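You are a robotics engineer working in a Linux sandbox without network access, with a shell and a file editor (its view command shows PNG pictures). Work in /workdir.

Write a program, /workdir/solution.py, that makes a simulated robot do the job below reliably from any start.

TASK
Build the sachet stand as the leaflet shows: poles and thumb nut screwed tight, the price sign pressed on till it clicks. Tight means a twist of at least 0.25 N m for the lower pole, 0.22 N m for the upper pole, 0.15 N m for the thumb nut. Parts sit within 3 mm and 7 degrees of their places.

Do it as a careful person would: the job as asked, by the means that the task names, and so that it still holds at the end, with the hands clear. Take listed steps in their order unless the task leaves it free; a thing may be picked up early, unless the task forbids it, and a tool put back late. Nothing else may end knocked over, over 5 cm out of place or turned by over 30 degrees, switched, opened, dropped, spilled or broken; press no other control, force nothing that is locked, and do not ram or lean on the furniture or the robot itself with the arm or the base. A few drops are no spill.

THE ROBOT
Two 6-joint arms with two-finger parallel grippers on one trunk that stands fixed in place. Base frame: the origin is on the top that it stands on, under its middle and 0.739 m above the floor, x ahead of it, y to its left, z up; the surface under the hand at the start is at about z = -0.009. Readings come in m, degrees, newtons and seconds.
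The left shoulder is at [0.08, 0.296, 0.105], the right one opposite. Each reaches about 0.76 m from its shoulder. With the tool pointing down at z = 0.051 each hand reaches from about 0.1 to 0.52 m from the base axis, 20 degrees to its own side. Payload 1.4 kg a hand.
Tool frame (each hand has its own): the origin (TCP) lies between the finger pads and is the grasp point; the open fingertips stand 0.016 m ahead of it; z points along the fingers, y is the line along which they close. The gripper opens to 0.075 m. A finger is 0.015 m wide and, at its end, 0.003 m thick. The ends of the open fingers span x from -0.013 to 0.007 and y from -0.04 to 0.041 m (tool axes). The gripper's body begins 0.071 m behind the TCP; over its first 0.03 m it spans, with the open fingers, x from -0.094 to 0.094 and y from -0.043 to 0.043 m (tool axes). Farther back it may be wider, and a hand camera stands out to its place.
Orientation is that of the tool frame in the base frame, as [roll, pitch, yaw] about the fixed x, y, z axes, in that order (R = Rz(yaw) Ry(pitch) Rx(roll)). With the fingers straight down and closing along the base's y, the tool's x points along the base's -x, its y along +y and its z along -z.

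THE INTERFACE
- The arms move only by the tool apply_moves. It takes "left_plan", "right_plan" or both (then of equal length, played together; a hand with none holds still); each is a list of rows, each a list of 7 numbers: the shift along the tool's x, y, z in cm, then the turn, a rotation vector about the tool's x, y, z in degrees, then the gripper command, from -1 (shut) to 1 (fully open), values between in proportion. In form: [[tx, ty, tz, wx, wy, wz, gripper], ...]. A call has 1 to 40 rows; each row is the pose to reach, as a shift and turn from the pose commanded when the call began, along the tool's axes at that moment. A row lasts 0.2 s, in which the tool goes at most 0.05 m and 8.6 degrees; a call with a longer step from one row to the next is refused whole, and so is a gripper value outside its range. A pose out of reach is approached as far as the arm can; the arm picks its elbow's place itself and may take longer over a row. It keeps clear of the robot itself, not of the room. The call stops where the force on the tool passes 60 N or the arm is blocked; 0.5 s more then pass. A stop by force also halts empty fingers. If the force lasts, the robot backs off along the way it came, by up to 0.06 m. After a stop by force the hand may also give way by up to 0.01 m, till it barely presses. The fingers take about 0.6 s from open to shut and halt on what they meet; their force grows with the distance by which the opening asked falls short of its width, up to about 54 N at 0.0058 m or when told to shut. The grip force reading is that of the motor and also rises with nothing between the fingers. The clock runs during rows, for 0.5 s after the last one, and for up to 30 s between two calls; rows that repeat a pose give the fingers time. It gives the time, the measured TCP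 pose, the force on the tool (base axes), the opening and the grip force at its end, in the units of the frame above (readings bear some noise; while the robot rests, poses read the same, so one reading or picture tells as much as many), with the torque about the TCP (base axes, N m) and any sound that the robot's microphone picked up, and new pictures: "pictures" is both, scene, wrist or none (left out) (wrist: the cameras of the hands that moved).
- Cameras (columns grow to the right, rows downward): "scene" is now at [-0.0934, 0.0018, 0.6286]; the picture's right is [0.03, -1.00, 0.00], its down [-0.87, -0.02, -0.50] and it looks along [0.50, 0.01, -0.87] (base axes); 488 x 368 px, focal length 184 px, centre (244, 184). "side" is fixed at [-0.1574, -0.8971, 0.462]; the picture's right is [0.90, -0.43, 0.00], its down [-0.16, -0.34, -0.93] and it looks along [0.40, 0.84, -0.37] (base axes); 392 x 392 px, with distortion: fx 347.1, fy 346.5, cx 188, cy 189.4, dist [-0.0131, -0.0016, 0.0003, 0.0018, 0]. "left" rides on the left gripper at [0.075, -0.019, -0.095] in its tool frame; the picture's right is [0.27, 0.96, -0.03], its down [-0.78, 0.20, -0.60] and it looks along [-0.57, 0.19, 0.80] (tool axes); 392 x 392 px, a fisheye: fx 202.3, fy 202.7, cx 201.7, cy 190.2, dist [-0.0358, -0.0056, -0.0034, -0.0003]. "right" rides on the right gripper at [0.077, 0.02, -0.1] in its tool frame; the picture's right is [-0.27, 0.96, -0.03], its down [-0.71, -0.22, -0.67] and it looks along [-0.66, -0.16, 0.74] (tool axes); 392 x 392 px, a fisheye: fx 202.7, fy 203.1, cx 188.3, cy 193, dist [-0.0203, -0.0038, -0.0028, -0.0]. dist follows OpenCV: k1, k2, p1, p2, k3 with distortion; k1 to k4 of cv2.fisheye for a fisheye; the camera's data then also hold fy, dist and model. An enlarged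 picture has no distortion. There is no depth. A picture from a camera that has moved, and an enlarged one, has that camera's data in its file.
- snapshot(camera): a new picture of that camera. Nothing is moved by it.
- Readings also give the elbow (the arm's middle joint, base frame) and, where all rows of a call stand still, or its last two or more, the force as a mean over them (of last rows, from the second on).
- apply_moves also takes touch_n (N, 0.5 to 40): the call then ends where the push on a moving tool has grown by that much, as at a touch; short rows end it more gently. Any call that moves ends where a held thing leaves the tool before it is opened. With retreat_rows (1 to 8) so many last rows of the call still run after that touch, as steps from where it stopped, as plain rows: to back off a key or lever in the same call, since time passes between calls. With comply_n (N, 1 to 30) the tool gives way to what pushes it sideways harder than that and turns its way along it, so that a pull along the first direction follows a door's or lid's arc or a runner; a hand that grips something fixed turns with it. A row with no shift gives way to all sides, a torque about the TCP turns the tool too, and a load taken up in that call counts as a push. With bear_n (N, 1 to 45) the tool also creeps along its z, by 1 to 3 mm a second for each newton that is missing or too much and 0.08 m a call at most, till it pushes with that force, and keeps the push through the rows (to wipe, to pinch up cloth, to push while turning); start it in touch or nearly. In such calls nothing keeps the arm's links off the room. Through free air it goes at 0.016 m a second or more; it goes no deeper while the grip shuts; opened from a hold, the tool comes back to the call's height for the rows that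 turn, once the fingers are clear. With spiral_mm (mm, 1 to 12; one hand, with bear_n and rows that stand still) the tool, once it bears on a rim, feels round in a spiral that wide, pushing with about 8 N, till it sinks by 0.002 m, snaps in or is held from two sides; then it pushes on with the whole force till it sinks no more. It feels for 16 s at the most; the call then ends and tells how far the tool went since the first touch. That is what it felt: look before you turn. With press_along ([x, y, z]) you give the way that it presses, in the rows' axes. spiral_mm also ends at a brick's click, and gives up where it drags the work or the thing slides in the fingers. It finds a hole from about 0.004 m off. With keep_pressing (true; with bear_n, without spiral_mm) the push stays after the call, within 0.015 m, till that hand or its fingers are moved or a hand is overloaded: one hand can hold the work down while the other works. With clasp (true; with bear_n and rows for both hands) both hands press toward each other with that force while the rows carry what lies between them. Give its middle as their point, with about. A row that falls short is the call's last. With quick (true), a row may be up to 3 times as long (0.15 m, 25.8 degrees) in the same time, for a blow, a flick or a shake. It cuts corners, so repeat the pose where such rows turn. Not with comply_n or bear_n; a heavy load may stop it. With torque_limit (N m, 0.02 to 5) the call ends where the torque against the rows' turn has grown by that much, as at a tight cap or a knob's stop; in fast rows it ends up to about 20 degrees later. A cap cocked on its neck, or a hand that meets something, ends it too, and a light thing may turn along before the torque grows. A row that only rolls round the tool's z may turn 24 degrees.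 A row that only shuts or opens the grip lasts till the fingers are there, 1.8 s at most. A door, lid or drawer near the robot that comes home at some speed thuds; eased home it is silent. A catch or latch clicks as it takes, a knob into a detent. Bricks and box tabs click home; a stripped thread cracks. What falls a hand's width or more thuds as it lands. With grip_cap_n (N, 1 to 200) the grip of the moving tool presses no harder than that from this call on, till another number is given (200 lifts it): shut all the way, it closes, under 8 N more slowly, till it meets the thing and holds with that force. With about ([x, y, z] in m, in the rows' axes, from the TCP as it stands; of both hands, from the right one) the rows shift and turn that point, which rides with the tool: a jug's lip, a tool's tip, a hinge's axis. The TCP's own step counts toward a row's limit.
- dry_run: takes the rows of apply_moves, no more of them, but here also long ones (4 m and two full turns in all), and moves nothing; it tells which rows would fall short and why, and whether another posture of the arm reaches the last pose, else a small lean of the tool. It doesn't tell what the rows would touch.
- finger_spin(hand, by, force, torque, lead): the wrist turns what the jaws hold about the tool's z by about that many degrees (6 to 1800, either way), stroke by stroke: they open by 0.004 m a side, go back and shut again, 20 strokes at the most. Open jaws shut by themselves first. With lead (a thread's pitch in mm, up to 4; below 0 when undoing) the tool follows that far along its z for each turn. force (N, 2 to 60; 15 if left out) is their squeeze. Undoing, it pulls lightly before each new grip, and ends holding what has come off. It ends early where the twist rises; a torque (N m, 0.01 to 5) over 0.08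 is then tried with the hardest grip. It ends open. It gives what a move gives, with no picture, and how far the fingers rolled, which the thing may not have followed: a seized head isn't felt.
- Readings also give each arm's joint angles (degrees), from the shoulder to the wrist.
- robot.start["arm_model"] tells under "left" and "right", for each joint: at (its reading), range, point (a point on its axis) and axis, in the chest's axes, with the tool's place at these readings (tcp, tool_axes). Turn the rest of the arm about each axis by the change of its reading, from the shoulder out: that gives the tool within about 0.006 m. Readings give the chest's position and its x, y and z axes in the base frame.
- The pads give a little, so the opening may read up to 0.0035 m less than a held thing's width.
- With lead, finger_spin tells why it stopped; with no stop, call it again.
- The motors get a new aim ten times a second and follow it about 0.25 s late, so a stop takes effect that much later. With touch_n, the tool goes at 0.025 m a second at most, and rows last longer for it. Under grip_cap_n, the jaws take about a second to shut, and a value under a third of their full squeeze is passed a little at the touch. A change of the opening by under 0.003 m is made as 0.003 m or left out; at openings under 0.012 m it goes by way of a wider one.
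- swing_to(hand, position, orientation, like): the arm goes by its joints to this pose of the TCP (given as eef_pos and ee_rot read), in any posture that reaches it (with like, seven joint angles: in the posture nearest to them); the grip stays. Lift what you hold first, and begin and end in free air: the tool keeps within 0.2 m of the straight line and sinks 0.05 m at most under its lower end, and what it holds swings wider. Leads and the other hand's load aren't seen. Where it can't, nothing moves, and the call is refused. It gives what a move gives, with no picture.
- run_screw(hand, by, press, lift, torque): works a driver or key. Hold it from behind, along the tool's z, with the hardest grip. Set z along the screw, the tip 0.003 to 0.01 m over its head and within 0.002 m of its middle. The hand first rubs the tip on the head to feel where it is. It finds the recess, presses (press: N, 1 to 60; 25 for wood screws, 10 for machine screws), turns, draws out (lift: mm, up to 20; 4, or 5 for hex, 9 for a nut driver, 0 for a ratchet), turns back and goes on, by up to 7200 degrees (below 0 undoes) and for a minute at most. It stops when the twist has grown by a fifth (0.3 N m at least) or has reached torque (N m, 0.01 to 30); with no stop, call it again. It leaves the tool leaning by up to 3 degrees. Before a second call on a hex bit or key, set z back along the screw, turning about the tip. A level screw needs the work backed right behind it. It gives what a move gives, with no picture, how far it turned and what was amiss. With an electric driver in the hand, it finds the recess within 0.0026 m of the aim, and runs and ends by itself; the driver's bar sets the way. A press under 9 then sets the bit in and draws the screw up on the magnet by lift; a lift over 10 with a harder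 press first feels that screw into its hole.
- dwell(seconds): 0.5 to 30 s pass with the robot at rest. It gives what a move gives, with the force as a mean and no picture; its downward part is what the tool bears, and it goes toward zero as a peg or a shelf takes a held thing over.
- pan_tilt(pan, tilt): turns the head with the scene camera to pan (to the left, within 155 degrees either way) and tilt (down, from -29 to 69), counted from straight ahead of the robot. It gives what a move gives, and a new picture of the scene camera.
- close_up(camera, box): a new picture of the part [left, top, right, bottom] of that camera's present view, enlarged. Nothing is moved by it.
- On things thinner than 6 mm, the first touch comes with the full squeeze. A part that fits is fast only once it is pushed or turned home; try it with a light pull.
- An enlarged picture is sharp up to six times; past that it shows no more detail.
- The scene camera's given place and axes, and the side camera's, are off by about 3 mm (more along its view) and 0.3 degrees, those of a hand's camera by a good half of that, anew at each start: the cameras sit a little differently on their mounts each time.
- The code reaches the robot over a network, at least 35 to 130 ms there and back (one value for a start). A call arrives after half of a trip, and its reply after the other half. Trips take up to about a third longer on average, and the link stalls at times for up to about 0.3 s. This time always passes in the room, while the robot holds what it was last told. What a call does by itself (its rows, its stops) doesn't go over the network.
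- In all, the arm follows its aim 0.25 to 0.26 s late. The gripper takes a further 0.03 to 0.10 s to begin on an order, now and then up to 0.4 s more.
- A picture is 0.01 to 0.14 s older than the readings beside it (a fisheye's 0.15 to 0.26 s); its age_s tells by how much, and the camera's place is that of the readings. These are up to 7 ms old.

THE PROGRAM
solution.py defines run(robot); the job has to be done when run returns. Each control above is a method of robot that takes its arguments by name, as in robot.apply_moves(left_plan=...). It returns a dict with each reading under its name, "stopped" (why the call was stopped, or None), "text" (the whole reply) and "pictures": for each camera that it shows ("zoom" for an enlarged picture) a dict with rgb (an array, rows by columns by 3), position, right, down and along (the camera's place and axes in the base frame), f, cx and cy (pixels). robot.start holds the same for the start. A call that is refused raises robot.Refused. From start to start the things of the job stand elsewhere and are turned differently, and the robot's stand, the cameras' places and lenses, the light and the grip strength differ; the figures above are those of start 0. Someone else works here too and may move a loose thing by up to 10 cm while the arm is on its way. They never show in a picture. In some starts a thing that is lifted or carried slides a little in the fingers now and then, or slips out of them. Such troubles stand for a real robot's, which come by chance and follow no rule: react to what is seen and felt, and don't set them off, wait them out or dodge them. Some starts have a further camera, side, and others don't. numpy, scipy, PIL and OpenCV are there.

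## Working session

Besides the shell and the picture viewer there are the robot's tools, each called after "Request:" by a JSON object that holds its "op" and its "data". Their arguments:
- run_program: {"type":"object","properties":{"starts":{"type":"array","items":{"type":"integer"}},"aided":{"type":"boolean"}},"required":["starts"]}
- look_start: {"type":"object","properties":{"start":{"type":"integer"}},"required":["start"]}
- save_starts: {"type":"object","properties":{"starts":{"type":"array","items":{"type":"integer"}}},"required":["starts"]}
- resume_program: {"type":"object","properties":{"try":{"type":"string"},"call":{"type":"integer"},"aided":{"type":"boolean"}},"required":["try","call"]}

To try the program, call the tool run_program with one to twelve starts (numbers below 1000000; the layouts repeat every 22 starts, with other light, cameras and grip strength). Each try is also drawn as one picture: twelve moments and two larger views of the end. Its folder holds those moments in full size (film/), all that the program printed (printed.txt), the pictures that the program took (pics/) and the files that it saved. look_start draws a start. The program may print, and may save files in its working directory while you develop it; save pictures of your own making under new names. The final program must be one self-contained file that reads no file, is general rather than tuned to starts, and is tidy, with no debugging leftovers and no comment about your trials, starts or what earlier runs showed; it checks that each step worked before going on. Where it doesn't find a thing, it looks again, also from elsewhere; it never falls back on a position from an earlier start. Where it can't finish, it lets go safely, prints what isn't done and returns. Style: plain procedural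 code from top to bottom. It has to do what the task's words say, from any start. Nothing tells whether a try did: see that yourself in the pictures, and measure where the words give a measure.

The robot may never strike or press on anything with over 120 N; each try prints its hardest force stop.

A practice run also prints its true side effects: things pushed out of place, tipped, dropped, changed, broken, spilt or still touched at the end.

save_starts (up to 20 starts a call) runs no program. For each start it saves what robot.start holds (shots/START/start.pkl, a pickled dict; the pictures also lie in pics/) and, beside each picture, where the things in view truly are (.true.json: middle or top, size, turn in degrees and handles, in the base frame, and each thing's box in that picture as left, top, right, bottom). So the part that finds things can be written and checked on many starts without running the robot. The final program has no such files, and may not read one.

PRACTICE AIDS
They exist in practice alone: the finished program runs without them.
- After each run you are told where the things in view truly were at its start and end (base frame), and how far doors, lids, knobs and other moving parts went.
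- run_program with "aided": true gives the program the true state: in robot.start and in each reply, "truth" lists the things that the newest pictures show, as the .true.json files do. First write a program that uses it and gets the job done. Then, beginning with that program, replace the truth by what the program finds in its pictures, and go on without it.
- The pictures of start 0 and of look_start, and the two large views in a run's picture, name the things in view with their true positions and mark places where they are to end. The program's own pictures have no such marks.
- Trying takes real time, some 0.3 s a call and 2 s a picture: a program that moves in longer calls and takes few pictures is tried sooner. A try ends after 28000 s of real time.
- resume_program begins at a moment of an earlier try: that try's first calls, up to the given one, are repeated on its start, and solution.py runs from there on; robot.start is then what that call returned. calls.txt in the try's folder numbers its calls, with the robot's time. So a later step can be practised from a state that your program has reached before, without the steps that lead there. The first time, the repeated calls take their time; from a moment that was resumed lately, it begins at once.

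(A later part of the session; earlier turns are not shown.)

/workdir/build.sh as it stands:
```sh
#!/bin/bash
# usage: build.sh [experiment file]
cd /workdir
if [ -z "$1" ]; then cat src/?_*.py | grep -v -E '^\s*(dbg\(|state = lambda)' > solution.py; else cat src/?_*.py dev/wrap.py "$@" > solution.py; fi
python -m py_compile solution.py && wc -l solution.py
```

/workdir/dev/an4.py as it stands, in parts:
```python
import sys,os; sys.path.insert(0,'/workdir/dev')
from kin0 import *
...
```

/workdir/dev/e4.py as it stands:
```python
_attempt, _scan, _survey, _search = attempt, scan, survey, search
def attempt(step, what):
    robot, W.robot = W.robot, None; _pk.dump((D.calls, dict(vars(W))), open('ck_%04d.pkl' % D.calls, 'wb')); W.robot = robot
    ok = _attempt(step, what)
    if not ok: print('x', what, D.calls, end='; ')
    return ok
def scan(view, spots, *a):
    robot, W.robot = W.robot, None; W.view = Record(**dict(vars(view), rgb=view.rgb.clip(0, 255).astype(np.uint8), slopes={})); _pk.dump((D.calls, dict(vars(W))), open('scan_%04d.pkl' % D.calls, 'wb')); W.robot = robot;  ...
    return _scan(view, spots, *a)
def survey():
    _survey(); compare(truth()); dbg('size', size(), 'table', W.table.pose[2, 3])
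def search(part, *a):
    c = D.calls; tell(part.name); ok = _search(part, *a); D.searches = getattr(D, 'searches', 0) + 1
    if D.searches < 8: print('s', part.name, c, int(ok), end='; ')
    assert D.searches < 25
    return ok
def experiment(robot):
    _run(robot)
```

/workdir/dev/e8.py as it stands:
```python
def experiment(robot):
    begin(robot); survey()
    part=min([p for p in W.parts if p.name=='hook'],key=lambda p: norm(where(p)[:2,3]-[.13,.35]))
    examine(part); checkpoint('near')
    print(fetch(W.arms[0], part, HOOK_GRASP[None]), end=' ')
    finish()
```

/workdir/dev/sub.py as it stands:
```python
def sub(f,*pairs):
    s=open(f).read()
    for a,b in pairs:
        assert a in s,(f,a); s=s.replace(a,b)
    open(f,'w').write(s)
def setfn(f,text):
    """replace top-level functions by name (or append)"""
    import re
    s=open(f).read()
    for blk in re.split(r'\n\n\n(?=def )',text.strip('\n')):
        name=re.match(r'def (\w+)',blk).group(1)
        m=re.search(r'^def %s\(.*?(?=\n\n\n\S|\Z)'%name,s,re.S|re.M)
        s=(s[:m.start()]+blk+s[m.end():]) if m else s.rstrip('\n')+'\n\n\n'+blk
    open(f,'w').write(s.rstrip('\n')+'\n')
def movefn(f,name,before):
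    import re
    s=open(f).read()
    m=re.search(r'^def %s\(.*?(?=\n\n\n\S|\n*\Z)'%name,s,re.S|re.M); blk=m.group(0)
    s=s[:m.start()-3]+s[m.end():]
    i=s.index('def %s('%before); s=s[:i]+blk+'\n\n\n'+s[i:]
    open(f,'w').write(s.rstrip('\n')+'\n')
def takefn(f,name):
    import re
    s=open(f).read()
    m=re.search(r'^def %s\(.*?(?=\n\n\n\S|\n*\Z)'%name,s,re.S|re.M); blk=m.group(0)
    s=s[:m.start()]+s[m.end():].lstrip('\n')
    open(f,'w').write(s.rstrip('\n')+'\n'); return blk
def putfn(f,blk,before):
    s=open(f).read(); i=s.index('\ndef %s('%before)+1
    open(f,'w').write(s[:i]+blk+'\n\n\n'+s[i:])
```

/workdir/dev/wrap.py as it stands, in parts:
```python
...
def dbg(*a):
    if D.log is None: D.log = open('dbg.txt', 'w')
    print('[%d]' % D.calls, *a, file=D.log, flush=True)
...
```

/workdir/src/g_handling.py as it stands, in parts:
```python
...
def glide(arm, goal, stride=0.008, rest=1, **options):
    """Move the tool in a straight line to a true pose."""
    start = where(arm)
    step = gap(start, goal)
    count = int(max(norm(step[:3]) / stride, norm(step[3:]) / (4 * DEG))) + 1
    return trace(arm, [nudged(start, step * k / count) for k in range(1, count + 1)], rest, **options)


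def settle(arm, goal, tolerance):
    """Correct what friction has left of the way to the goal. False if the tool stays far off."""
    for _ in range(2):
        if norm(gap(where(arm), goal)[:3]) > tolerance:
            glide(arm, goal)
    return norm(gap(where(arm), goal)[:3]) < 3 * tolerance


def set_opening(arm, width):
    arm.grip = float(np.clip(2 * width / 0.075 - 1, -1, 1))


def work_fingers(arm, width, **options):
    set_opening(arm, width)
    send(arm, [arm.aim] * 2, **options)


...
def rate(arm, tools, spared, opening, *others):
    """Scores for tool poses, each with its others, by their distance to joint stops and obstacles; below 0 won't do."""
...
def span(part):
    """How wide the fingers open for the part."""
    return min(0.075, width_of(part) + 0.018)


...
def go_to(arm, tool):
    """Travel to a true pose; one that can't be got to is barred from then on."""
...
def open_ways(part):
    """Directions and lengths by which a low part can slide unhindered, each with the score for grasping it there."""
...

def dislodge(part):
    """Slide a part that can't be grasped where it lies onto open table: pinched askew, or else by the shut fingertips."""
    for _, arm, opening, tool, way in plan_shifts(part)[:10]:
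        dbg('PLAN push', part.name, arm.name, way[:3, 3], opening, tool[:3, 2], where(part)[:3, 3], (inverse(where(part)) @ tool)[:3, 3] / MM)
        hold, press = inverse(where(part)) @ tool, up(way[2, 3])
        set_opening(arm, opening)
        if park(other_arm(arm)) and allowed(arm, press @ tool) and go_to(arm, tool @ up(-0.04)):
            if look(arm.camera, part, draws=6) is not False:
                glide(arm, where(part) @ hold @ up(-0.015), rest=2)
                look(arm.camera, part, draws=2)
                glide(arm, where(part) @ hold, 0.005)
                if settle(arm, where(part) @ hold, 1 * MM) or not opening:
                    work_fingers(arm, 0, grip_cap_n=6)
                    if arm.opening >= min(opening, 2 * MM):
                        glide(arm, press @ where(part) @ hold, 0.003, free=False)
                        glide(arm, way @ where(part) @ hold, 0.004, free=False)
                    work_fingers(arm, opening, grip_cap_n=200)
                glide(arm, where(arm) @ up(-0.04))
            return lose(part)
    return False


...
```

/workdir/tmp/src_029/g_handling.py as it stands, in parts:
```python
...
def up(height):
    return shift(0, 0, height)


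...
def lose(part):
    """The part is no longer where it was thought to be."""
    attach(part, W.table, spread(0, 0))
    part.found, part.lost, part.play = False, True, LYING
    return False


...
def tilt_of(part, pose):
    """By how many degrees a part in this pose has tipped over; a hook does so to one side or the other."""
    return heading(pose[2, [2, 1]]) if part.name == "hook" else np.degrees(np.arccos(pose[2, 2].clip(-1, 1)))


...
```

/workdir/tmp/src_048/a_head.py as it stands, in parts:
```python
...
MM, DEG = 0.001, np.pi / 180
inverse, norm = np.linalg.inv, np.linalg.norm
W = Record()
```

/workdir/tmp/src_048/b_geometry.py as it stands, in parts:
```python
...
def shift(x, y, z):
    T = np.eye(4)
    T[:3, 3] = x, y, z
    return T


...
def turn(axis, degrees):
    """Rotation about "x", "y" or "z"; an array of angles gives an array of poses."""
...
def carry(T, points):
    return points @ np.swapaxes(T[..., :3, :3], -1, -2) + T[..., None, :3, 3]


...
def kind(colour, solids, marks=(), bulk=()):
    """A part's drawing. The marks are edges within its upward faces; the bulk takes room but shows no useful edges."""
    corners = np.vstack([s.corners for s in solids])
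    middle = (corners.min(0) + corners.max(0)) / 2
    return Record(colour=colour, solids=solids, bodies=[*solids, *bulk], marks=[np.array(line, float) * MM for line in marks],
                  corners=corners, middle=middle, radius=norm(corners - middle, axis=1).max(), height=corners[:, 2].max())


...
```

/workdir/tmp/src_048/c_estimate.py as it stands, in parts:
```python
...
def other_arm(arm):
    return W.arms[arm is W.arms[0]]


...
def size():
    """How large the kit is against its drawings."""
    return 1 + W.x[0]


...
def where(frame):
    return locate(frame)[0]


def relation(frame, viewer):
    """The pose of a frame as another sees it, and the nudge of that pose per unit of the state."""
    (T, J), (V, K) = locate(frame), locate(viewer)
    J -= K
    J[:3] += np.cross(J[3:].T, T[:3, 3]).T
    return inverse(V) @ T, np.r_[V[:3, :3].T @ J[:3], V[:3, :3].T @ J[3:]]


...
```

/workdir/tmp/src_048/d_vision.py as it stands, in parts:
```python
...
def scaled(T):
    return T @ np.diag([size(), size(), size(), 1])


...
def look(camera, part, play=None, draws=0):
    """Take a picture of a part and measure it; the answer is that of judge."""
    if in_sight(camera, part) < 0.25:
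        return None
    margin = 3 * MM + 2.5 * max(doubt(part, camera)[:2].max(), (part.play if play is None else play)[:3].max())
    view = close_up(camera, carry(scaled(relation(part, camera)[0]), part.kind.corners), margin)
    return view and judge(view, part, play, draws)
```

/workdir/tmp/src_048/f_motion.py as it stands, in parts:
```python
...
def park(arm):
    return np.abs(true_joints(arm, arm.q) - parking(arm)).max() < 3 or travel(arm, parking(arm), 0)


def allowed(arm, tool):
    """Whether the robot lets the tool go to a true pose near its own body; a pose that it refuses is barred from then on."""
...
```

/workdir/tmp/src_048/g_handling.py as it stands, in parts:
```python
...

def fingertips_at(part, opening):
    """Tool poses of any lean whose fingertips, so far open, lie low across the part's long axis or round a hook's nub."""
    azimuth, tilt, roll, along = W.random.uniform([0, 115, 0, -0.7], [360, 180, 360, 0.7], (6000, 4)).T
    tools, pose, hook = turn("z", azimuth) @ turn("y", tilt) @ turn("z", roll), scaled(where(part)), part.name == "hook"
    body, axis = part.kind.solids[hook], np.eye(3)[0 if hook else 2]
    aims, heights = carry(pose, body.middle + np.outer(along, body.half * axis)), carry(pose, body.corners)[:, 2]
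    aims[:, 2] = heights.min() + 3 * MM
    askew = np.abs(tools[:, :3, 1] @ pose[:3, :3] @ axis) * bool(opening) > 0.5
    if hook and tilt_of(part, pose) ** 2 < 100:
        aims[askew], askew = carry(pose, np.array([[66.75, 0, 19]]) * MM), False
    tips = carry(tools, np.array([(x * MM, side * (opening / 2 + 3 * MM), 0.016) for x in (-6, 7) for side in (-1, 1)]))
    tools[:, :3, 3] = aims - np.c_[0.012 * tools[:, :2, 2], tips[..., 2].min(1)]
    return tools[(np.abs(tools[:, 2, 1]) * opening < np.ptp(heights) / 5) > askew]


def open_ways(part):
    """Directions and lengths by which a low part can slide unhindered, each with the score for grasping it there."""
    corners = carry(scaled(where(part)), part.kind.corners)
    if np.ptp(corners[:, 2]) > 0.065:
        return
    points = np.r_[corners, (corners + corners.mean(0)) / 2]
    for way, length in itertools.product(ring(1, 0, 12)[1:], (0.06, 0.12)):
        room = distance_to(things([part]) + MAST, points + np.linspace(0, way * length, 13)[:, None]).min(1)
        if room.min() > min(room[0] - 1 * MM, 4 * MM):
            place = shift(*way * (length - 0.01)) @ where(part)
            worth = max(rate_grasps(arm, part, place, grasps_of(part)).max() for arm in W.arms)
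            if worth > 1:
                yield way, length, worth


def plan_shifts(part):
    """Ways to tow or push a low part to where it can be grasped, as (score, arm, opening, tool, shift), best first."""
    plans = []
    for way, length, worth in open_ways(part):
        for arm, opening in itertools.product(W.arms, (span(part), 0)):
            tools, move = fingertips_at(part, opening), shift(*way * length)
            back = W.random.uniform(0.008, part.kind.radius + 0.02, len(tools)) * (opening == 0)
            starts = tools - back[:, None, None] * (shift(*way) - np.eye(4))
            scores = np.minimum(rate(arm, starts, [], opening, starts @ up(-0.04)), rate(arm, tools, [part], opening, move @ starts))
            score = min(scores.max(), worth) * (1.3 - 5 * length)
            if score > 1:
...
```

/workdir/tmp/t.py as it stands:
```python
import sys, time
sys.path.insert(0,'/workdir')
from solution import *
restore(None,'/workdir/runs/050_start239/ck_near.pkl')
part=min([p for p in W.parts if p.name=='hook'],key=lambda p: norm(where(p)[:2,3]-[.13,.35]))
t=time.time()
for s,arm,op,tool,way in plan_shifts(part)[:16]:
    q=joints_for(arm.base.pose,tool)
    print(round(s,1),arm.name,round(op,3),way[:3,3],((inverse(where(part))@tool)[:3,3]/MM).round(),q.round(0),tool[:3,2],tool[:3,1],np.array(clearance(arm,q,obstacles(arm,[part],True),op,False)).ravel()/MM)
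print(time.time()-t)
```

```bash
cd /workdir && cat > tmp/ed.py <<'E'
import sys; sys.path.insert(0,'/workdir/dev')
from sub import sub, setfn
setfn('/workdir/src/g_handling.py','''
def fingertips_at(part, opening):
    """Tool poses of any lean whose fingertips lie low across the part's long axis, or on a hook's bar round its nub."""
    azimuth, tilt, roll, along = W.random.uniform([0, 115, 0, -0.7], [360, 180, 360, 0.7], (9000, 4)).T
    tools, pose, hook = turn("z", azimuth) @ turn("y", tilt) @ turn("z", roll), scaled(where(part)), part.name == "hook"
    body, axis = part.kind.solids[hook], np.eye(3)[0 if hook else 2]
    aims, heights = carry(pose, body.middle + np.outer(along, body.half * axis)), carry(pose, body.corners)[:, 2]
    aims[:, 2] = heights.min() + 3 * MM
    lengthwise, slope = tools[:, :3, 1] @ pose[:3, :3] @ axis * bool(opening), tools[:, 2, 1]
    good, dip = (np.abs(lengthwise) < 0.5) & (np.abs(slope) * opening < np.ptp(heights) / 5), np.abs(slope)
    if hook and tilt_of(part, pose) ** 2 < 100:
        over_bar = slope * np.sign(lengthwise)
        nub = (np.abs(lengthwise) > 0.65) & (over_bar > -0.27) & (over_bar < 0.2)
        aims[nub], dip[nub], good[nub] = carry(pose, np.array([[66.75, 0, 16]]) * MM), over_bar[nub].clip(0), True
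    tips = carry(tools, np.array([(-6, 0, 16), (7, 0, 16)]) * MM)[..., 2].min(1) - dip * (opening / 2 + 3 * MM)
    tools[:, :3, 3] = aims - np.c_[0.008 * tools[:, :2, 2], tips]
    heels = carry(tools, np.array([(-94, -43, -71), (-94, 43, -71)]) * MM)[..., 2].min(1)
    return tools[good & (heels > heights.min() + 0.018)]


def plan_shifts(part):
    """Ways to tow or push a low part to where it can be grasped, as (score, arm, opening, tool, shift), best first."""
    plans = []
    for (way, length, worth), arm, opening in itertools.product(open_ways(part), W.arms, (span(part), 0)):
        tools, move = fingertips_at(part, opening), shift(*way * length)
        back = W.random.uniform(0.008, part.kind.radius + 0.02, len(tools)) * (opening == 0)
        starts = tools - back[:, None, None] * (shift(*way) - np.eye(4))
        scores = np.minimum(rate(arm, up(0.006) @ starts, [], opening, up(0.006) @ starts @ up(-0.04)),
                            rate(arm, tools, [part], opening, move @ starts))
        score = min(scores.max(), worth) * (1.3 - 5 * length)
        if score > 1:
            plans.append((2 * score if opening else score, arm, opening, starts[(scores - 20 * back).argmax()], move))
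    return sorted(plans, key=lambda plan: -plan[0])


def tow(arm, part, hold, opening, way):
    """Lower the fingertips to this hold on the part, shut them gently and take the part along the way."""
    for distance in 0.015, 0:
        if look(arm.camera, part, draws=6) is False:
            return
        glide(arm, up(0.006) @ where(part) @ hold @ up(-distance), 0.005, rest=2)
    if settle(arm, up(0.006) @ where(part) @ hold, 1.2 * MM) and glide(arm, where(part) @ hold, 0.002, free=False):
        work_fingers(arm, 0, grip_cap_n=6)
        dbg('TOW', carry(relation(arm, part)[0], np.array([(-6, 0, 16)]) * MM) / MM / size(), arm.opening)
        if arm.opening >= min(opening, 2 * MM):
            glide(arm, way @ up(0.003) @ where(part) @ hold, 0.004, free=False)
        work_fingers(arm, opening, grip_cap_n=200)


def dislodge(part):
    """Slide a part that can't be grasped where it lies onto open table: pinched askew, or else pushed by the shut fingers."""
    for _, arm, opening, tool, way in plan_shifts(part)[:8]:
        dbg('PLAN push', part.name, arm.name, way[:2, 3], opening, tool[:3, 2], where(part)[:3, 3])
        set_opening(arm, opening)
        if park(other_arm(arm)) and allowed(arm, tool @ up(-0.008)) and go_to(arm, up(0.006) @ tool @ up(-0.04)):
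            tow(arm, part, inverse(where(part)) @ tool, opening, way)
            glide(arm, where(arm) @ up(-0.04))
            return lose(part)
    return False
''')
from sub import movefn
movefn('/workdir/src/g_handling.py','tow','dislodge')
E
python3 tmp/ed.py; ./build.sh dev/e4.py dev/e8.py; cd tmp; python3 t.py
```

```text
2465 solution.py
5.8 left 0.025 [ 0.06 -0.    0.  ] [66.  5. 32.] [  1.  11. 138.  71.   6.  17.] [-0.62  0.1  -0.78] [-0.18  0.95  0.26] [11.66 12.99 10.91]
5.3 left 0.025 [0.05 0.03 0.  ] [66.  3. 32.] [  6.  -8. 144.  68.   6.  23.] [-0.4   0.06 -0.91] [-0.4   0.88  0.24] [19.5  13.07  6.56]
4.4 left 0.025 [0.03 0.05 0.  ] [66.  5. 32.] [  3.   9. 139.  70.   6.  19.] [-0.61  0.07 -0.79] [-0.25  0.93  0.27] [16.31 12.9  10.09]
4.1 left 0.025 [0.1  0.06 0.  ] [66.  5. 32.] [  2.   9. 139.  70.   6.  17.] [-0.6   0.07 -0.8 ] [-0.21  0.95  0.24] [14.77 13.29  9.45]
4.0 left 0.025 [0.06 0.1  0.  ] [66.  4. 32.] [  5.   4. 140.  69.   5.  19.] [-0.55  0.05 -0.83] [-0.3   0.92  0.25] [20.42 13.06  8.55]
3.7 left 0.025 [0.   0.12 0.  ] [65.  4. 32.] [  6.   3. 141.  69.   6.  21.] [-0.54  0.04 -0.84] [-0.35  0.9   0.26] [19.82 12.86  6.59]
3.6 left 0.025 [ 0.12 -0.    0.  ] [65.  3. 32.] [  8.  -8. 144.  68.   5.  21.] [-0.4   0.02 -0.92] [-0.42  0.88  0.2 ] [19.27 13.56  5.67]
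2.1 left 0.025 [ 0.03 -0.05  0.  ] [66.  4. 32.] [  1.  -1. 142.  68.   7.  19.] [-0.48  0.11 -0.87] [-0.25  0.93  0.26] [21.31 12.93  6.4 ]
1.9 left 0 [ 0.06 -0.    0.  ] [ 21. -21.  19.] [ 51.   5. 141.  69. -10. -50.] [-0.21 -0.56 -0.8 ] [-0.14  0.83 -0.54] [6.98 3.92 0.8 ]
1.5 left 0 [0.   0.12 0.  ] [82.  7. 18.] [  9.   7. 142.  68. -17. -46.] [-0.52 -0.39 -0.76] [ 0.35  0.72 -0.6 ] [8.75 3.86 4.69]
1.3 left 0 [ 0.12 -0.    0.  ] [ 23. -20.  19.] [ 49.  10. 140.  70. -11. -49.] [-0.26 -0.59 -0.76] [-0.16  0.8  -0.57] [7.3  4.   1.59]
1.0 left 0 [ 0.03 -0.05  0.  ] [-23. -20.  20.] [ 51.   9. 134.  69.  -3. -52.] [-0.29 -0.45 -0.85] [-0.06  0.89 -0.45] [11.53  4.02  3.11]
8.302878618240356
```

```bash
cd /workdir && diff tmp/src_048/g_handling.py src/g_handling.py; cat dev/e8.py; cat build.sh
```

```text
319,320c319,320
<     """Tool poses of any lean whose fingertips, so far open, lie low across the part's long axis or round a hook's nub."""
<     azimuth, tilt, roll, along = W.random.uniform([0, 115, 0, -0.7], [360, 180, 360, 0.7], (6000, 4)).T
---
>     """Tool poses of any lean whose fingertips lie low across the part's long axis, or on a hook's bar round its nub."""
>     azimuth, tilt, roll, along = W.random.uniform([0, 115, 0, -0.7], [360, 180, 360, 0.7], (9000, 4)).T
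325c325,326
<     askew = np.abs(tools[:, :3, 1] @ pose[:3, :3] @ axis) * bool(opening) > 0.5
---
>     lengthwise, slope = tools[:, :3, 1] @ pose[:3, :3] @ axis * bool(opening), tools[:, 2, 1]
>     good, dip = (np.abs(lengthwise) < 0.5) & (np.abs(slope) * opening < np.ptp(heights) / 5), np.abs(slope)
327,330c328,334
<         aims[askew], askew = carry(pose, np.array([[66.75, 0, 19]]) * MM), False
<     tips = carry(tools, np.array([(x * MM, side * (opening / 2 + 3 * MM), 0.016) for x in (-6, 7) for side in (-1, 1)]))
<     tools[:, :3, 3] = aims - np.c_[0.012 * tools[:, :2, 2], tips[..., 2].min(1)]
<     return tools[(np.abs(tools[:, 2, 1]) * opening < np.ptp(heights) / 5) > askew]
---
>         over_bar = slope * np.sign(lengthwise)
>         nub = (np.abs(lengthwise) > 0.65) & (over_bar > -0.27) & (over_bar < 0.2)
>         aims[nub], dip[nub], good[nub] = carry(pose, np.array([[66.75, 0, 16]]) * MM), over_bar[nub].clip(0), True
>     tips = carry(tools, np.array([(-6, 0, 16), (7, 0, 16)]) * MM)[..., 2].min(1) - dip * (opening / 2 + 3 * MM)
>     tools[:, :3, 3] = aims - np.c_[0.008 * tools[:, :2, 2], tips]
>     heels = carry(tools, np.array([(-94, -43, -71), (-94, 43, -71)]) * MM)[..., 2].min(1)
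>     return tools[good & (heels > heights.min() + 0.018)]
351,359c355,363
<     for way, length, worth in open_ways(part):
<         for arm, opening in itertools.product(W.arms, (span(part), 0)):
<             tools, move = fingertips_at(part, opening), shift(*way * length)
<             back = W.random.uniform(0.008, part.kind.radius + 0.02, len(tools)) * (opening == 0)
<             starts = tools - back[:, None, None] * (shift(*way) - np.eye(4))
<             scores = np.minimum(rate(arm, starts, [], opening, starts @ up(-0.04)), rate(arm, tools, [part], opening, move @ starts))
<             score = min(scores.max(), worth) * (1.3 - 5 * length)
<             if score > 1:
<                 plans.append((2 * score if opening else score, arm, opening, starts[(scores - 20 * back).argmax()], move))
---
>     for (way, length, worth), arm, opening in itertools.product(open_ways(part), W.arms, (span(part), 0)):
>         tools, move = fingertips_at(part, opening), shift(*way * length)
>         back = W.random.uniform(0.008, part.kind.radius + 0.02, len(tools)) * (opening == 0)
>         starts = tools - back[:, None, None] * (shift(*way) - np.eye(4))
>         scores = np.minimum(rate(arm, up(0.006) @ starts, [], opening, up(0.006) @ starts @ up(-0.04)),
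>                             rate(arm, tools, [part], opening, move @ starts))
>         score = min(scores.max(), worth) * (1.3 - 5 * length)
>         if score > 1:
>             plans.append((2 * score if opening else score, arm, opening, starts[(scores - 20 * back).argmax()], move))
362a367,380
> def tow(arm, part, hold, opening, way):
>     """Lower the fingertips to this hold on the part, shut them gently and take the part along the way."""
>     for distance in 0.015, 0:
>         if look(arm.camera, part, draws=6) is False:
>             return
>         glide(arm, up(0.006) @ where(part) @ hold @ up(-distance), 0.005, rest=2)
>     if settle(arm, up(0.006) @ where(part) @ hold, 1.2 * MM) and glide(arm, where(part) @ hold, 0.002, free=False):
>         work_fingers(arm, 0, grip_cap_n=6)
>         dbg('TOW', carry(relation(arm, part)[0], np.array([(-6, 0, 16)]) * MM) / MM / size(), arm.opening)
>         if arm.opening >= min(opening, 2 * MM):
>             glide(arm, way @ up(0.003) @ where(part) @ hold, 0.004, free=False)
>         work_fingers(arm, opening, grip_cap_n=200)
> 
> 
365c383
<     for _, arm, opening, tool, way in plan_shifts(part)[:6]:
---
>     for _, arm, opening, tool, way in plan_shifts(part)[:8]:
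367d384
<         hold = inverse(where(part)) @ tool
369,377c386,388
<         if park(other_arm(arm)) and allowed(arm, tool) and go_to(arm, tool @ up(-0.04)):
<             if look(arm.camera, part, draws=6) is not False:
<                 glide(arm, where(part) @ hold, 0.005)
<                 settle(arm, where(part) @ hold, 1.5 * MM)
<                 work_fingers(arm, 0, grip_cap_n=6)
<                 if arm.opening >= min(opening, 2 * MM):
<                     glide(arm, way @ where(part) @ hold, 0.004, free=False)
<                 work_fingers(arm, opening, grip_cap_n=200)
<                 glide(arm, where(arm) @ up(-0.04))
---
>         if park(other_arm(arm)) and allowed(arm, tool @ up(-0.008)) and go_to(arm, up(0.006) @ tool @ up(-0.04)):
>             tow(arm, part, inverse(where(part)) @ tool, opening, way)
>             glide(arm, where(arm) @ up(-0.04))
def experiment(robot):
    begin(robot); survey()
    part=min([p for p in W.parts if p.name=='hook'],key=lambda p: norm(where(p)[:2,3]-[.13,.35]))
    examine(part); checkpoint('near')
    print(fetch(W.arms[0], part, HOOK_GRASP[None]), end=' ')
    finish()
#!/bin/bash
# usage: build.sh [experiment file]
cd /workdir
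if [ -z "$1" ]; then cat src/?_*.py | grep -v -E '^\s*(dbg\(|state = lambda)' > solution.py; else cat src/?_*.py dev/wrap.py "$@" > solution.py; fi
python -m py_compile solution.py && wc -l solution.py
```

```bash
cd /workdir && ./build.sh dev/e4.py dev/e8.py && cat src/g_handling.py
```

```text
2465 solution.py


# ---------------------------------------------------------------- handling

HELD = spread((2, 0.3, 2), (1, 5, 1))
TILTS = (-40, -30, -15, 0, 20, 40)


def trace(arm, tools, rest=1, **options):
    """Lead the tool through these true poses, one a row, after the fingers have got to their opening."""
    path = joints_for(arm.base.pose, np.array(tools))
    if np.isnan(path).any():
        return False
    sense, arm.sense = arm.sense, np.clip(arm.sense + (path[-1] - true_joints(arm, arm.q)) / 0.3, -1, 1)
    path, arm.sense = [read_joints(arm, q) for q in path], sense
    return follow(arm, [arm.q] * (arm.grip != arm.gripped) + path, rest, **options)


def glide(arm, goal, stride=0.008, rest=1, **options):
    """Move the tool in a straight line to a true pose."""
    start = where(arm)
    step = gap(start, goal)
    count = int(max(norm(step[:3]) / stride, norm(step[3:]) / (4 * DEG))) + 1
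    return trace(arm, [nudged(start, step * k / count) for k in range(1, count + 1)], rest, **options)


def settle(arm, goal, tolerance):
    """Correct what friction has left of the way to the goal. False if the tool stays far off."""
    for _ in range(2):
        if norm(gap(where(arm), goal)[:3]) > tolerance:
            glide(arm, goal)
    return norm(gap(where(arm), goal)[:3]) < 3 * tolerance


def set_opening(arm, width):
    arm.grip = float(np.clip(2 * width / 0.075 - 1, -1, 1))


def work_fingers(arm, width, **options):
    set_opening(arm, width)
    send(arm, [arm.aim] * 2, **options)


def pinch(x, z, azimuth, tilt, depth):
    """Tool pose in a part's frame: the fingers close across the point (x, 0, z), which lies depth beyond the TCP (mm)."""
    return shift(x * MM, 0, z * MM) @ turn("z", azimuth) @ turn("y", 180 - tilt) @ shift(0, 0, -depth * MM)


def low_pinch(x, azimuth, tilt, depth, gap_mm):
    """A pinch whose fingertips stay so far above the part's underside."""
    return pinch(x, gap_mm + (16 - depth) * np.cos(tilt * DEG) + 7 * abs(np.sin(tilt * DEG)), azimuth, tilt, depth)


def rate(arm, tools, spared, opening, *others):
    """Scores for tool poses, each with its others, by their distance to joint stops and obstacles; below 0 won't do."""
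    q = joints_for(arm.base.pose, np.array([tools, *others]))
    margin = joint_margin(q - W.x[arm.offset]).min(0)
    for barred in arm.barred:
        margin[np.abs(q - barred).max(2).min(0) < 9] = 0
    score, able = np.full(len(tools), -1.0), np.flatnonzero(margin > 2.5)
    if len(able):
        room, floor, own = (value.reshape(len(q), -1).min(0) for value in
                            clearance(arm, q[:, able].reshape(-1, 6), obstacles(arm, spared, True), opening, loaded=False))
        ease = np.minimum(margin[able], 12) / 12 + 1 - np.abs(q[0, able, 4:]).sum(1) / 250
        space = np.minimum(np.minimum(room, own * 0.6), 0.015) / 0.005
        score[able] = np.where(floor > 0, space + np.where(space > 0.1, ease, 0.9), -1)
    return score


def all_round(grasps):
    return (turn("z", np.arange(0, 360, 15))[:, None] @ np.array(grasps)).reshape(-1, 4, 4)


def hook_grasps(lean):
    """Pinches of the nub and of the bar of a hook that stands, or has tipped over by this angle."""
    tilts = -lean * np.array([0.54, 0.6]) if lean else (-45, -25, 0, 25, 45)
    nubs = [pinch(66.75 * size(), (17.8 + 3.75 * abs(np.tan(tilt * DEG))) * size() + 0.9, 90 * side, tilt * side, 16)
            for side in (-1, 1) for tilt in tilts]
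    if lean:
        flank = up(8.9 * MM * size()) @ turn("x", -lean)
        return np.array(nubs + [flank @ low_pinch(x, azimuth, tilt, 14.5, -2.5)
                                for x in (30, 48) for azimuth in (0, 180) for tilt in (-40, -20, 0, 20, 40, 55)])
    bars = np.array([low_pinch(x, azimuth, tilt, 8, 3) for x in (16, 25, 37, 50) for azimuth in (0, 180) for tilt in TILTS])
    head = [(np.eye(4), KINDS["hook"].solids[0], size())]
    return np.r_[nubs, bars[(distance_to(head, carry(bars, FINGER_BEADS[:, :3])) - FINGER_BEADS[:, 3]).min(1) > 3 * MM]]


def grasps_of(part):
    """Every way to take the part off the table as it lies."""
    lean = quarters(tilt_of(part, where(part)))
    if part.name == "hook":
        return hook_grasps(lean)
    if part.name.endswith("pole"):
        above = [pinch(0, 58, 0, tilt, 8) for tilt in ((0, 15, 30) if part.name == "lower pole" else (35,))]
        aslant = [pinch(2 * np.sign(tilt), 56, 0, tilt, 11) for tilt in (-60, -55, -50, 55, 60, 63)]
        across = [pinch(0, z, 0, side + tilt, 11.5) for z in (25, 45) for side in (-90, 90) for tilt in (-30, -10, 10, 30)]
        return all_round(above + aslant + across)
    height = part.kind.height / MM
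    if lean == 90:
        return all_round([pinch(0, height / 2, 0, side + tilt, 11) for side in (-90, 90) for tilt in TILTS])
    return inverse(tipped(part, lean)) @ all_round([low_pinch(0, 0, tilt, 11, max(1.5, height - 15)) for tilt in TILTS])


def width_of(part):
    """The width that the fingers take, by the part's latest grasp."""
    if part.name == "hook":
        return np.abs(part.grasp[:3, 1]) @ [6.5, 7.5, 17.8] * MM * size()
    return 2 * part.kind.solids[0].half[0] * size()


def span(part):
    """How wide the fingers open for the part."""
    return min(0.075, width_of(part) + 0.018)


def standoff(part, poses, tools, distance):
    """Tool poses so far short of a grasp: back along the fingers for a standing pole or a fallen hook, else straight up."""
    level = poses[..., 2:3, 2:3] > 0.5
    backward = level if part.name.endswith("pole") else ~level & (part.name == "hook")
    return np.where(backward, tools @ up(-1.4 * distance), up(distance) @ tools)


def rate_grasps(arm, part, poses, grasps):
    """Scores, poses by grasps, for taking the part where it would lie. A hook's small nub is the second choice."""
    poses = np.reshape(poses, (-1, 1, 4, 4))
    tools = poses @ grasps
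    slope, steepest = np.abs(tools[..., 2, 1]), 0.5 if part.awry else 0.3 if part.name.endswith("pole") else 0.1
    score, level = np.full(slope.shape, -1.0), (slope < steepest) & (tools[..., 2, 2] < -0.35)
    before, after = standoff(part, poses, tools, 0.05), up(0.035) @ tools
    score[level] = rate(arm, tools[level], [part], span(part), before[level], after[level])
    by_nub = (part.name == "hook") * (poses[..., 2, 2] > 0.995) * np.abs(grasps[:, 0, 1])
    return score * (1 - slope) * (1 - 0.6 * by_nub)


def free_places(part, count):
    """Poses on bare table, between the arms, where there is room for the part."""
    spots = W.random.uniform([0.15, max(-0.32, W.border + 0.05), 0], [0.42, 0.32, 0], (20 * count, 3))
    room = distance_to(things([part]) + MAST, carry(where(W.table), spots + [0, 0, 0.005])) - part.kind.radius
    spots = spots[np.argsort(-np.minimum(room, 0.02), kind="stable")[:count]]
    return np.array([where(W.table) @ shift(*spot) @ turn("z", W.random.uniform(0, 360)) for spot in spots])


def best_transfer(part, pose, places, worth):
    """The best way to move the part from a pose to each of the places, as (score, arm, grasp, place), best first."""
    options, grasps = [], grasps_of(part)
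    for arm in W.arms:
        here = rate_grasps(arm, part, pose, grasps)[0]
        some = [k for k in np.argsort(-here - W.random.uniform(0, 1, len(here)))[:16] if here[k] > 0]
        if some:
            there = np.minimum(rate_grasps(arm, part, places, grasps[some]), worth[:, None])
            score = np.minimum(there, here[some] + there / 10 - 0.1)
            options += [(row.max(), arm, grasps[some[row.argmax()]], place) for row, place in zip(score, places) if row.max() > 0]
    return sorted(options, key=lambda option: -option[0])


def plan_transfer(part, arm, finals):
    """The first move of those that bring the part upright to where the arm can take it by one of the final grasps."""
    lean, goals = quarters(tilt_of(part, where(part))), free_places(part, 200)
    short = 0 if part.name.endswith("pole") else 12 if part.name == "hook" or lean == 180 else 25
    worth = np.maximum(rate_grasps(arm, part, goals @ tipped(part, 0), finals[::1 + len(finals) // 9]).max(1), 2.1 * bool(lean))
    goals, worth = goals[worth > 2] @ tipped(part, lean - np.sign(lean) * (90 - short)), worth[worth > 2]
    options = best_transfer(part, where(part), goals, worth)[:1]
    if options and options[0][0] > 3.3:
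        return options[0]
    halts = free_places(part, 60) @ tipped(part, lean)
    for score, mover, grasp, place in best_transfer(part, where(part), halts, np.full(len(halts), 9))[:30]:
        if options and max(option[0] for option in options) >= min(score - 1, 3.2):
            break
        options += [(min(score, onward[0]) - 1, mover, grasp, place) for onward in best_transfer(part, place, goals, worth)[:1]]
    return max(options, key=lambda option: option[0], default=None)


def go_to(arm, tool):
    """Travel to a true pose; one that can't be got to is barred from then on."""
    q = joints_for(arm.base.pose, tool)
    if joint_margin(q) < -8:
        return False
    if not travel(arm, q):
        arm.barred.append(q)
        return False
    return True


def by_stud(arm, part):
    """Whether a pole has slid through the fingers so far that they have shut on its stud."""
    return part.name.endswith("pole") and 3 * MM < arm.opening < 14 * MM


def holds(arm, part):
    return part.parent is arm and (0.8 * width_of(part) - 3.5 * MM < arm.opening < width_of(part) + 2 * MM or by_stud(arm, part))


def slid(part):
    """Whether the held part has moved so far in the fingers that it has to be taken anew."""
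    off = gap(np.eye(4), part.pose @ part.grasp)
    return norm(off[:3]) > 5 * MM or part.pose[:3, 2] @ part.grasp[2, :3] < np.cos(9 * DEG)


def check_grip(arm, part):
    """See how the part sits in the fingers, where it may have slid. False if it has left them."""
    if not holds(arm, part):
        work_fingers(arm, span(part))
        return lose(part)
    if by_stud(arm, part) and not slid(part):
        hold = 90 * MM if arm.opening > 9 * MM else part.kind.height - 5 * MM
        part.pose = part.pose @ up(inverse(part.pose)[2, 3] - hold * size())
        loosen(part, 3 * HELD)
    loosen(part, HELD / 5)
    if not look(arm.camera, part, draws=4):
        look(arm.camera, part, 3 * HELD, 30)
    return True


def let_go(arm, part):
    """Take the load off the arm, then open the fingers: first a little, so that they steady the part, then wide."""
    send(arm, [read_pose(W.reply, arm.name)] * 2)
    work_fingers(arm, max(width_of(part) + 4 * MM, 0.0125))
    work_fingers(arm, span(part))


def pick(arm, part, grasp):
    """Take the part off the table by this grasp and lift it."""
    part.grasp, part.rest = grasp, resting(part, where(part))
    set_opening(arm, span(part))
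    if not go_to(arm, standoff(part, where(part), where(part) @ grasp, 0.05)):
        return False
    seen = look(arm.camera, part, draws=6)
    if seen is not False:
        nearer = glide(arm, standoff(part, where(part), where(part) @ grasp, 0.02), rest=2)
        seen = look(arm.camera, part, draws=2) if nearer else None
    if not seen:
        arm.barred.append(true_joints(arm, arm.q))
        return seen is False and refute(part)
    if part.name == "lower pole" and not confirm_stud(arm.camera, part):
        return False
    if not glide(arm, where(part) @ grasp, 0.005) or not settle(arm, where(part) @ grasp, 1.2 * MM):
        arm.barred.append(true_joints(arm, arm.q))
        glide(arm, standoff(part, where(part), where(arm), 0.05), rest=2)
        return False
    work_fingers(arm, 0)
    attach(part, arm, spread((0.7, 0.8, 0.5), 0.8))
    off = gap(np.eye(4), part.pose @ grasp)
    part.pose, part.play = nudged(np.eye(4), off * [1, 0, 1, 0, 1, 0]) @ inverse(grasp), HELD
    if abs(arm.opening + 1.5 * MM - width_of(part)) > 3.5 * MM:
        arm.barred.append(true_joints(arm, arm.q))
        work_fingers(arm, span(part))
    glide(arm, up(0.035) @ where(arm), rest=2)
    return check_grip(arm, part)


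def set_down(arm, part, place):
    """Put the held part on the table at this pose and take the hand away."""
    if not go_to(arm, up(0.03) @ place @ inverse(part.pose)) or not check_grip(arm, part):
        return False
    look(W.scene, part)
    glide(arm, up(0.005) @ place @ inverse(part.pose))
    glide(arm, up(-0.002) @ place @ inverse(part.pose), 0.002, free=False)
    lean = tilt_of(part, place)
    place = shift(*(where(part) - place)[:2, 3], 0) @ place @ inverse(tipped(part, lean)) @ tipped(part, quarters(lean))
    let_go(arm, part)
    reset(part, W.table, inverse(where(W.table)) @ place, spread((2, 2, 0.2), (0.1, 0.1, 3)))
    part.play, part.awry = LYING, False
    glide(arm, standoff(part, place, where(arm), 0.05), rest=2)
    return not 5 < abs(lean) < 45 and look(arm.camera, part, draws=6) or lose(part)


def put_away(arm):
    """Set down whatever the arm holds, the way it lay, on any bare spot that the arm can get to."""
    for part in W.parts:
        for _ in range(6):
            if part.parent is arm and check_grip(arm, part):
                places = free_places(part, 150) @ part.rest
                place = places[rate_grasps(arm, part, places, part.grasp[None]).argmax()]
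                if allowed(arm, place @ part.grasp):
                    set_down(arm, part, place)
    return not any(part.parent is arm for part in W.parts)


def loose_parts():
    return [part for part in W.parts if part.found and part.parent is W.table and part.name != "foot"]


def recheck(poses):
    """Look whether the loose parts near these poses, and the tall one, are still where they were; search for one that isn't."""
    for part in loose_parts():
        before = where(part)
        near = part.name == "upper pole" or min(norm((before - pose)[:2, 3]) for pose in poses) < 0.13
        if near and in_sight(W.scene, part) > 0.7 and look(W.scene, part, draws=2) is False and not part.faint:
            lose(part)
            part.faint = search(part) and norm((where(part) - before)[:3, 3]) < 0.01
            return False
    return True


def carry_out(part, arm, grasp, place):
    """Pick the part up by a grasp, and set it down at the place if there is one. False if the robot won't go there."""
    dbg('PLAN', part.name, arm.name, grasp[2, 2].round(2), place is not None and np.r_[place[:3, 3], place[2, 2]])
    poses = [where(part)] + [place] * (place is not None)
    able = park(other_arm(arm)) and all(allowed(arm, standoff(part, T, T @ grasp, z)) for T in poses for z in (0, 0.05))
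    if able and recheck(poses) and pick(arm, part, grasp) and place is not None:
        set_down(arm, part, place)
    return able


def make_room(part):
    """Move the nearest loose part that may be in the way to another spot."""
    def away(poses):
        return norm(poses[..., :2, 3] - place_of(part, where(part))[:2], axis=-1)

    for other in sorted(loose_parts(), key=lambda other: away(where(other))):
        if other is not part and away(where(other)) < 0.19:
            places = free_places(other, 100) @ tipped(other, quarters(tilt_of(other, where(other))))
            for plan in best_transfer(other, where(other), places, 9 * (away(places) > 0.22))[:1]:
                carry_out(other, *plan[1:])
                return


def fingertips_at(part, opening):
    """Tool poses of any lean whose fingertips lie low across the part's long axis, or on a hook's bar round its nub."""
    azimuth, tilt, roll, along = W.random.uniform([0, 115, 0, -0.7], [360, 180, 360, 0.7], (9000, 4)).T
    tools, pose, hook = turn("z", azimuth) @ turn("y", tilt) @ turn("z", roll), scaled(where(part)), part.name == "hook"
    body, axis = part.kind.solids[hook], np.eye(3)[0 if hook else 2]
    aims, heights = carry(pose, body.middle + np.outer(along, body.half * axis)), carry(pose, body.corners)[:, 2]
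    aims[:, 2] = heights.min() + 3 * MM
    lengthwise, slope = tools[:, :3, 1] @ pose[:3, :3] @ axis * bool(opening), tools[:, 2, 1]
    good, dip = (np.abs(lengthwise) < 0.5) & (np.abs(slope) * opening < np.ptp(heights) / 5), np.abs(slope)
    if hook and tilt_of(part, pose) ** 2 < 100:
        over_bar = slope * np.sign(lengthwise)
        nub = (np.abs(lengthwise) > 0.65) & (over_bar > -0.27) & (over_bar < 0.2)
        aims[nub], dip[nub], good[nub] = carry(pose, np.array([[66.75, 0, 16]]) * MM), over_bar[nub].clip(0), True
    tips = carry(tools, np.array([(-6, 0, 16), (7, 0, 16)]) * MM)[..., 2].min(1) - dip * (opening / 2 + 3 * MM)
    tools[:, :3, 3] = aims - np.c_[0.008 * tools[:, :2, 2], tips]
    heels = carry(tools, np.array([(-94, -43, -71), (-94, 43, -71)]) * MM)[..., 2].min(1)
    return tools[good & (heels > heights.min() + 0.018)]


def open_ways(part):
    """Directions and lengths by which a low part can slide unhindered, each with the score for grasping it there."""
    corners = carry(scaled(where(part)), part.kind.corners)
    if np.ptp(corners[:, 2]) > 0.065:
        return
    points = np.r_[corners, (corners + corners.mean(0)) / 2]
    for way, length in itertools.product(ring(1, 0, 12)[1:], (0.06, 0.12)):
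        room = distance_to(things([part]) + MAST, points + np.linspace(0, way * length, 13)[:, None]).min(1)
        if room.min() > min(room[0] - 1 * MM, 4 * MM):
            place = shift(*way * (length - 0.01)) @ where(part)
            worth = max(rate_grasps(arm, part, place, grasps_of(part)).max() for arm in W.arms)
            if worth > 1:
                yield way, length, worth


def plan_shifts(part):
    """Ways to tow or push a low part to where it can be grasped, as (score, arm, opening, tool, shift), best first."""
    plans = []
    for (way, length, worth), arm, opening in itertools.product(open_ways(part), W.arms, (span(part), 0)):
        tools, move = fingertips_at(part, opening), shift(*way * length)
        back = W.random.uniform(0.008, part.kind.radius + 0.02, len(tools)) * (opening == 0)
        starts = tools - back[:, None, None] * (shift(*way) - np.eye(4))
        scores = np.minimum(rate(arm, up(0.006) @ starts, [], opening, up(0.006) @ starts @ up(-0.04)),
                            rate(arm, tools, [part], opening, move @ starts))
        score = min(scores.max(), worth) * (1.3 - 5 * length)
        if score > 1:
            plans.append((2 * score if opening else score, arm, opening, starts[(scores - 20 * back).argmax()], move))
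    return sorted(plans, key=lambda plan: -plan[0])


def tow(arm, part, hold, opening, way):
    """Lower the fingertips to this hold on the part, shut them gently and take the part along the way."""
    for distance in 0.015, 0:
        if look(arm.camera, part, draws=6) is False:
            return
        glide(arm, up(0.006) @ where(part) @ hold @ up(-distance), 0.005, rest=2)
    if settle(arm, up(0.006) @ where(part) @ hold, 1.2 * MM) and glide(arm, where(part) @ hold, 0.002, free=False):
        work_fingers(arm, 0, grip_cap_n=6)
        dbg('TOW', carry(relation(arm, part)[0], np.array([(-6, 0, 16)]) * MM) / MM / size(), arm.opening)
        if arm.opening >= min(opening, 2 * MM):
            glide(arm, way @ up(0.003) @ where(part) @ hold, 0.004, free=False)
        work_fingers(arm, opening, grip_cap_n=200)


def dislodge(part):
    """Slide a part that can't be grasped where it lies onto open table: pinched askew, or else pushed by the shut fingers."""
    for _, arm, opening, tool, way in plan_shifts(part)[:8]:
        dbg('PLAN push', part.name, arm.name, way[:2, 3], opening, tool[:3, 2], where(part)[:3, 3])
        set_opening(arm, opening)
        if park(other_arm(arm)) and allowed(arm, tool @ up(-0.008)) and go_to(arm, up(0.006) @ tool @ up(-0.04)):
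            tow(arm, part, inverse(where(part)) @ tool, opening, way)
            glide(arm, where(arm) @ up(-0.04))
            return lose(part)
    return False


def fetch(arm, part, finals):
    """Get the part into the arm's hand by one of the final grasps, after moving it about on the table if need be."""
    if part.parent is arm and check_grip(arm, part) and not slid(part):
        return True
    balked = 0
    for _ in range(40):
        if not all(map(put_away, W.arms)) or not (part.found or search(part)):
            return False
        if not part.sure and not examine(part):
            continue
        scores = rate_grasps(arm, part, where(part), finals)[0] - 9 * (where(part)[2, 2] < 0.5)
        plan = None if scores.max() > 2.2 else plan_transfer(part, arm, finals)
        if scores.max() > max(0, plan[0] if plan else 0):
            plan = scores.max(), arm, finals[scores.argmax()], None
        if plan and plan[0] > (balked < 3) and carry_out(part, *plan[1:]):
            if plan[3] is None and part.parent is arm and not slid(part):
                return True
        else:
            dbg('PLAN', part.name, 'none', plan and plan[0], balked)
            balked += 1
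            if balked > 20:
                return refute(part)
            if balked % 3 == 0:
                (dislodge if balked % 9 else make_room)(part)
    return False
```

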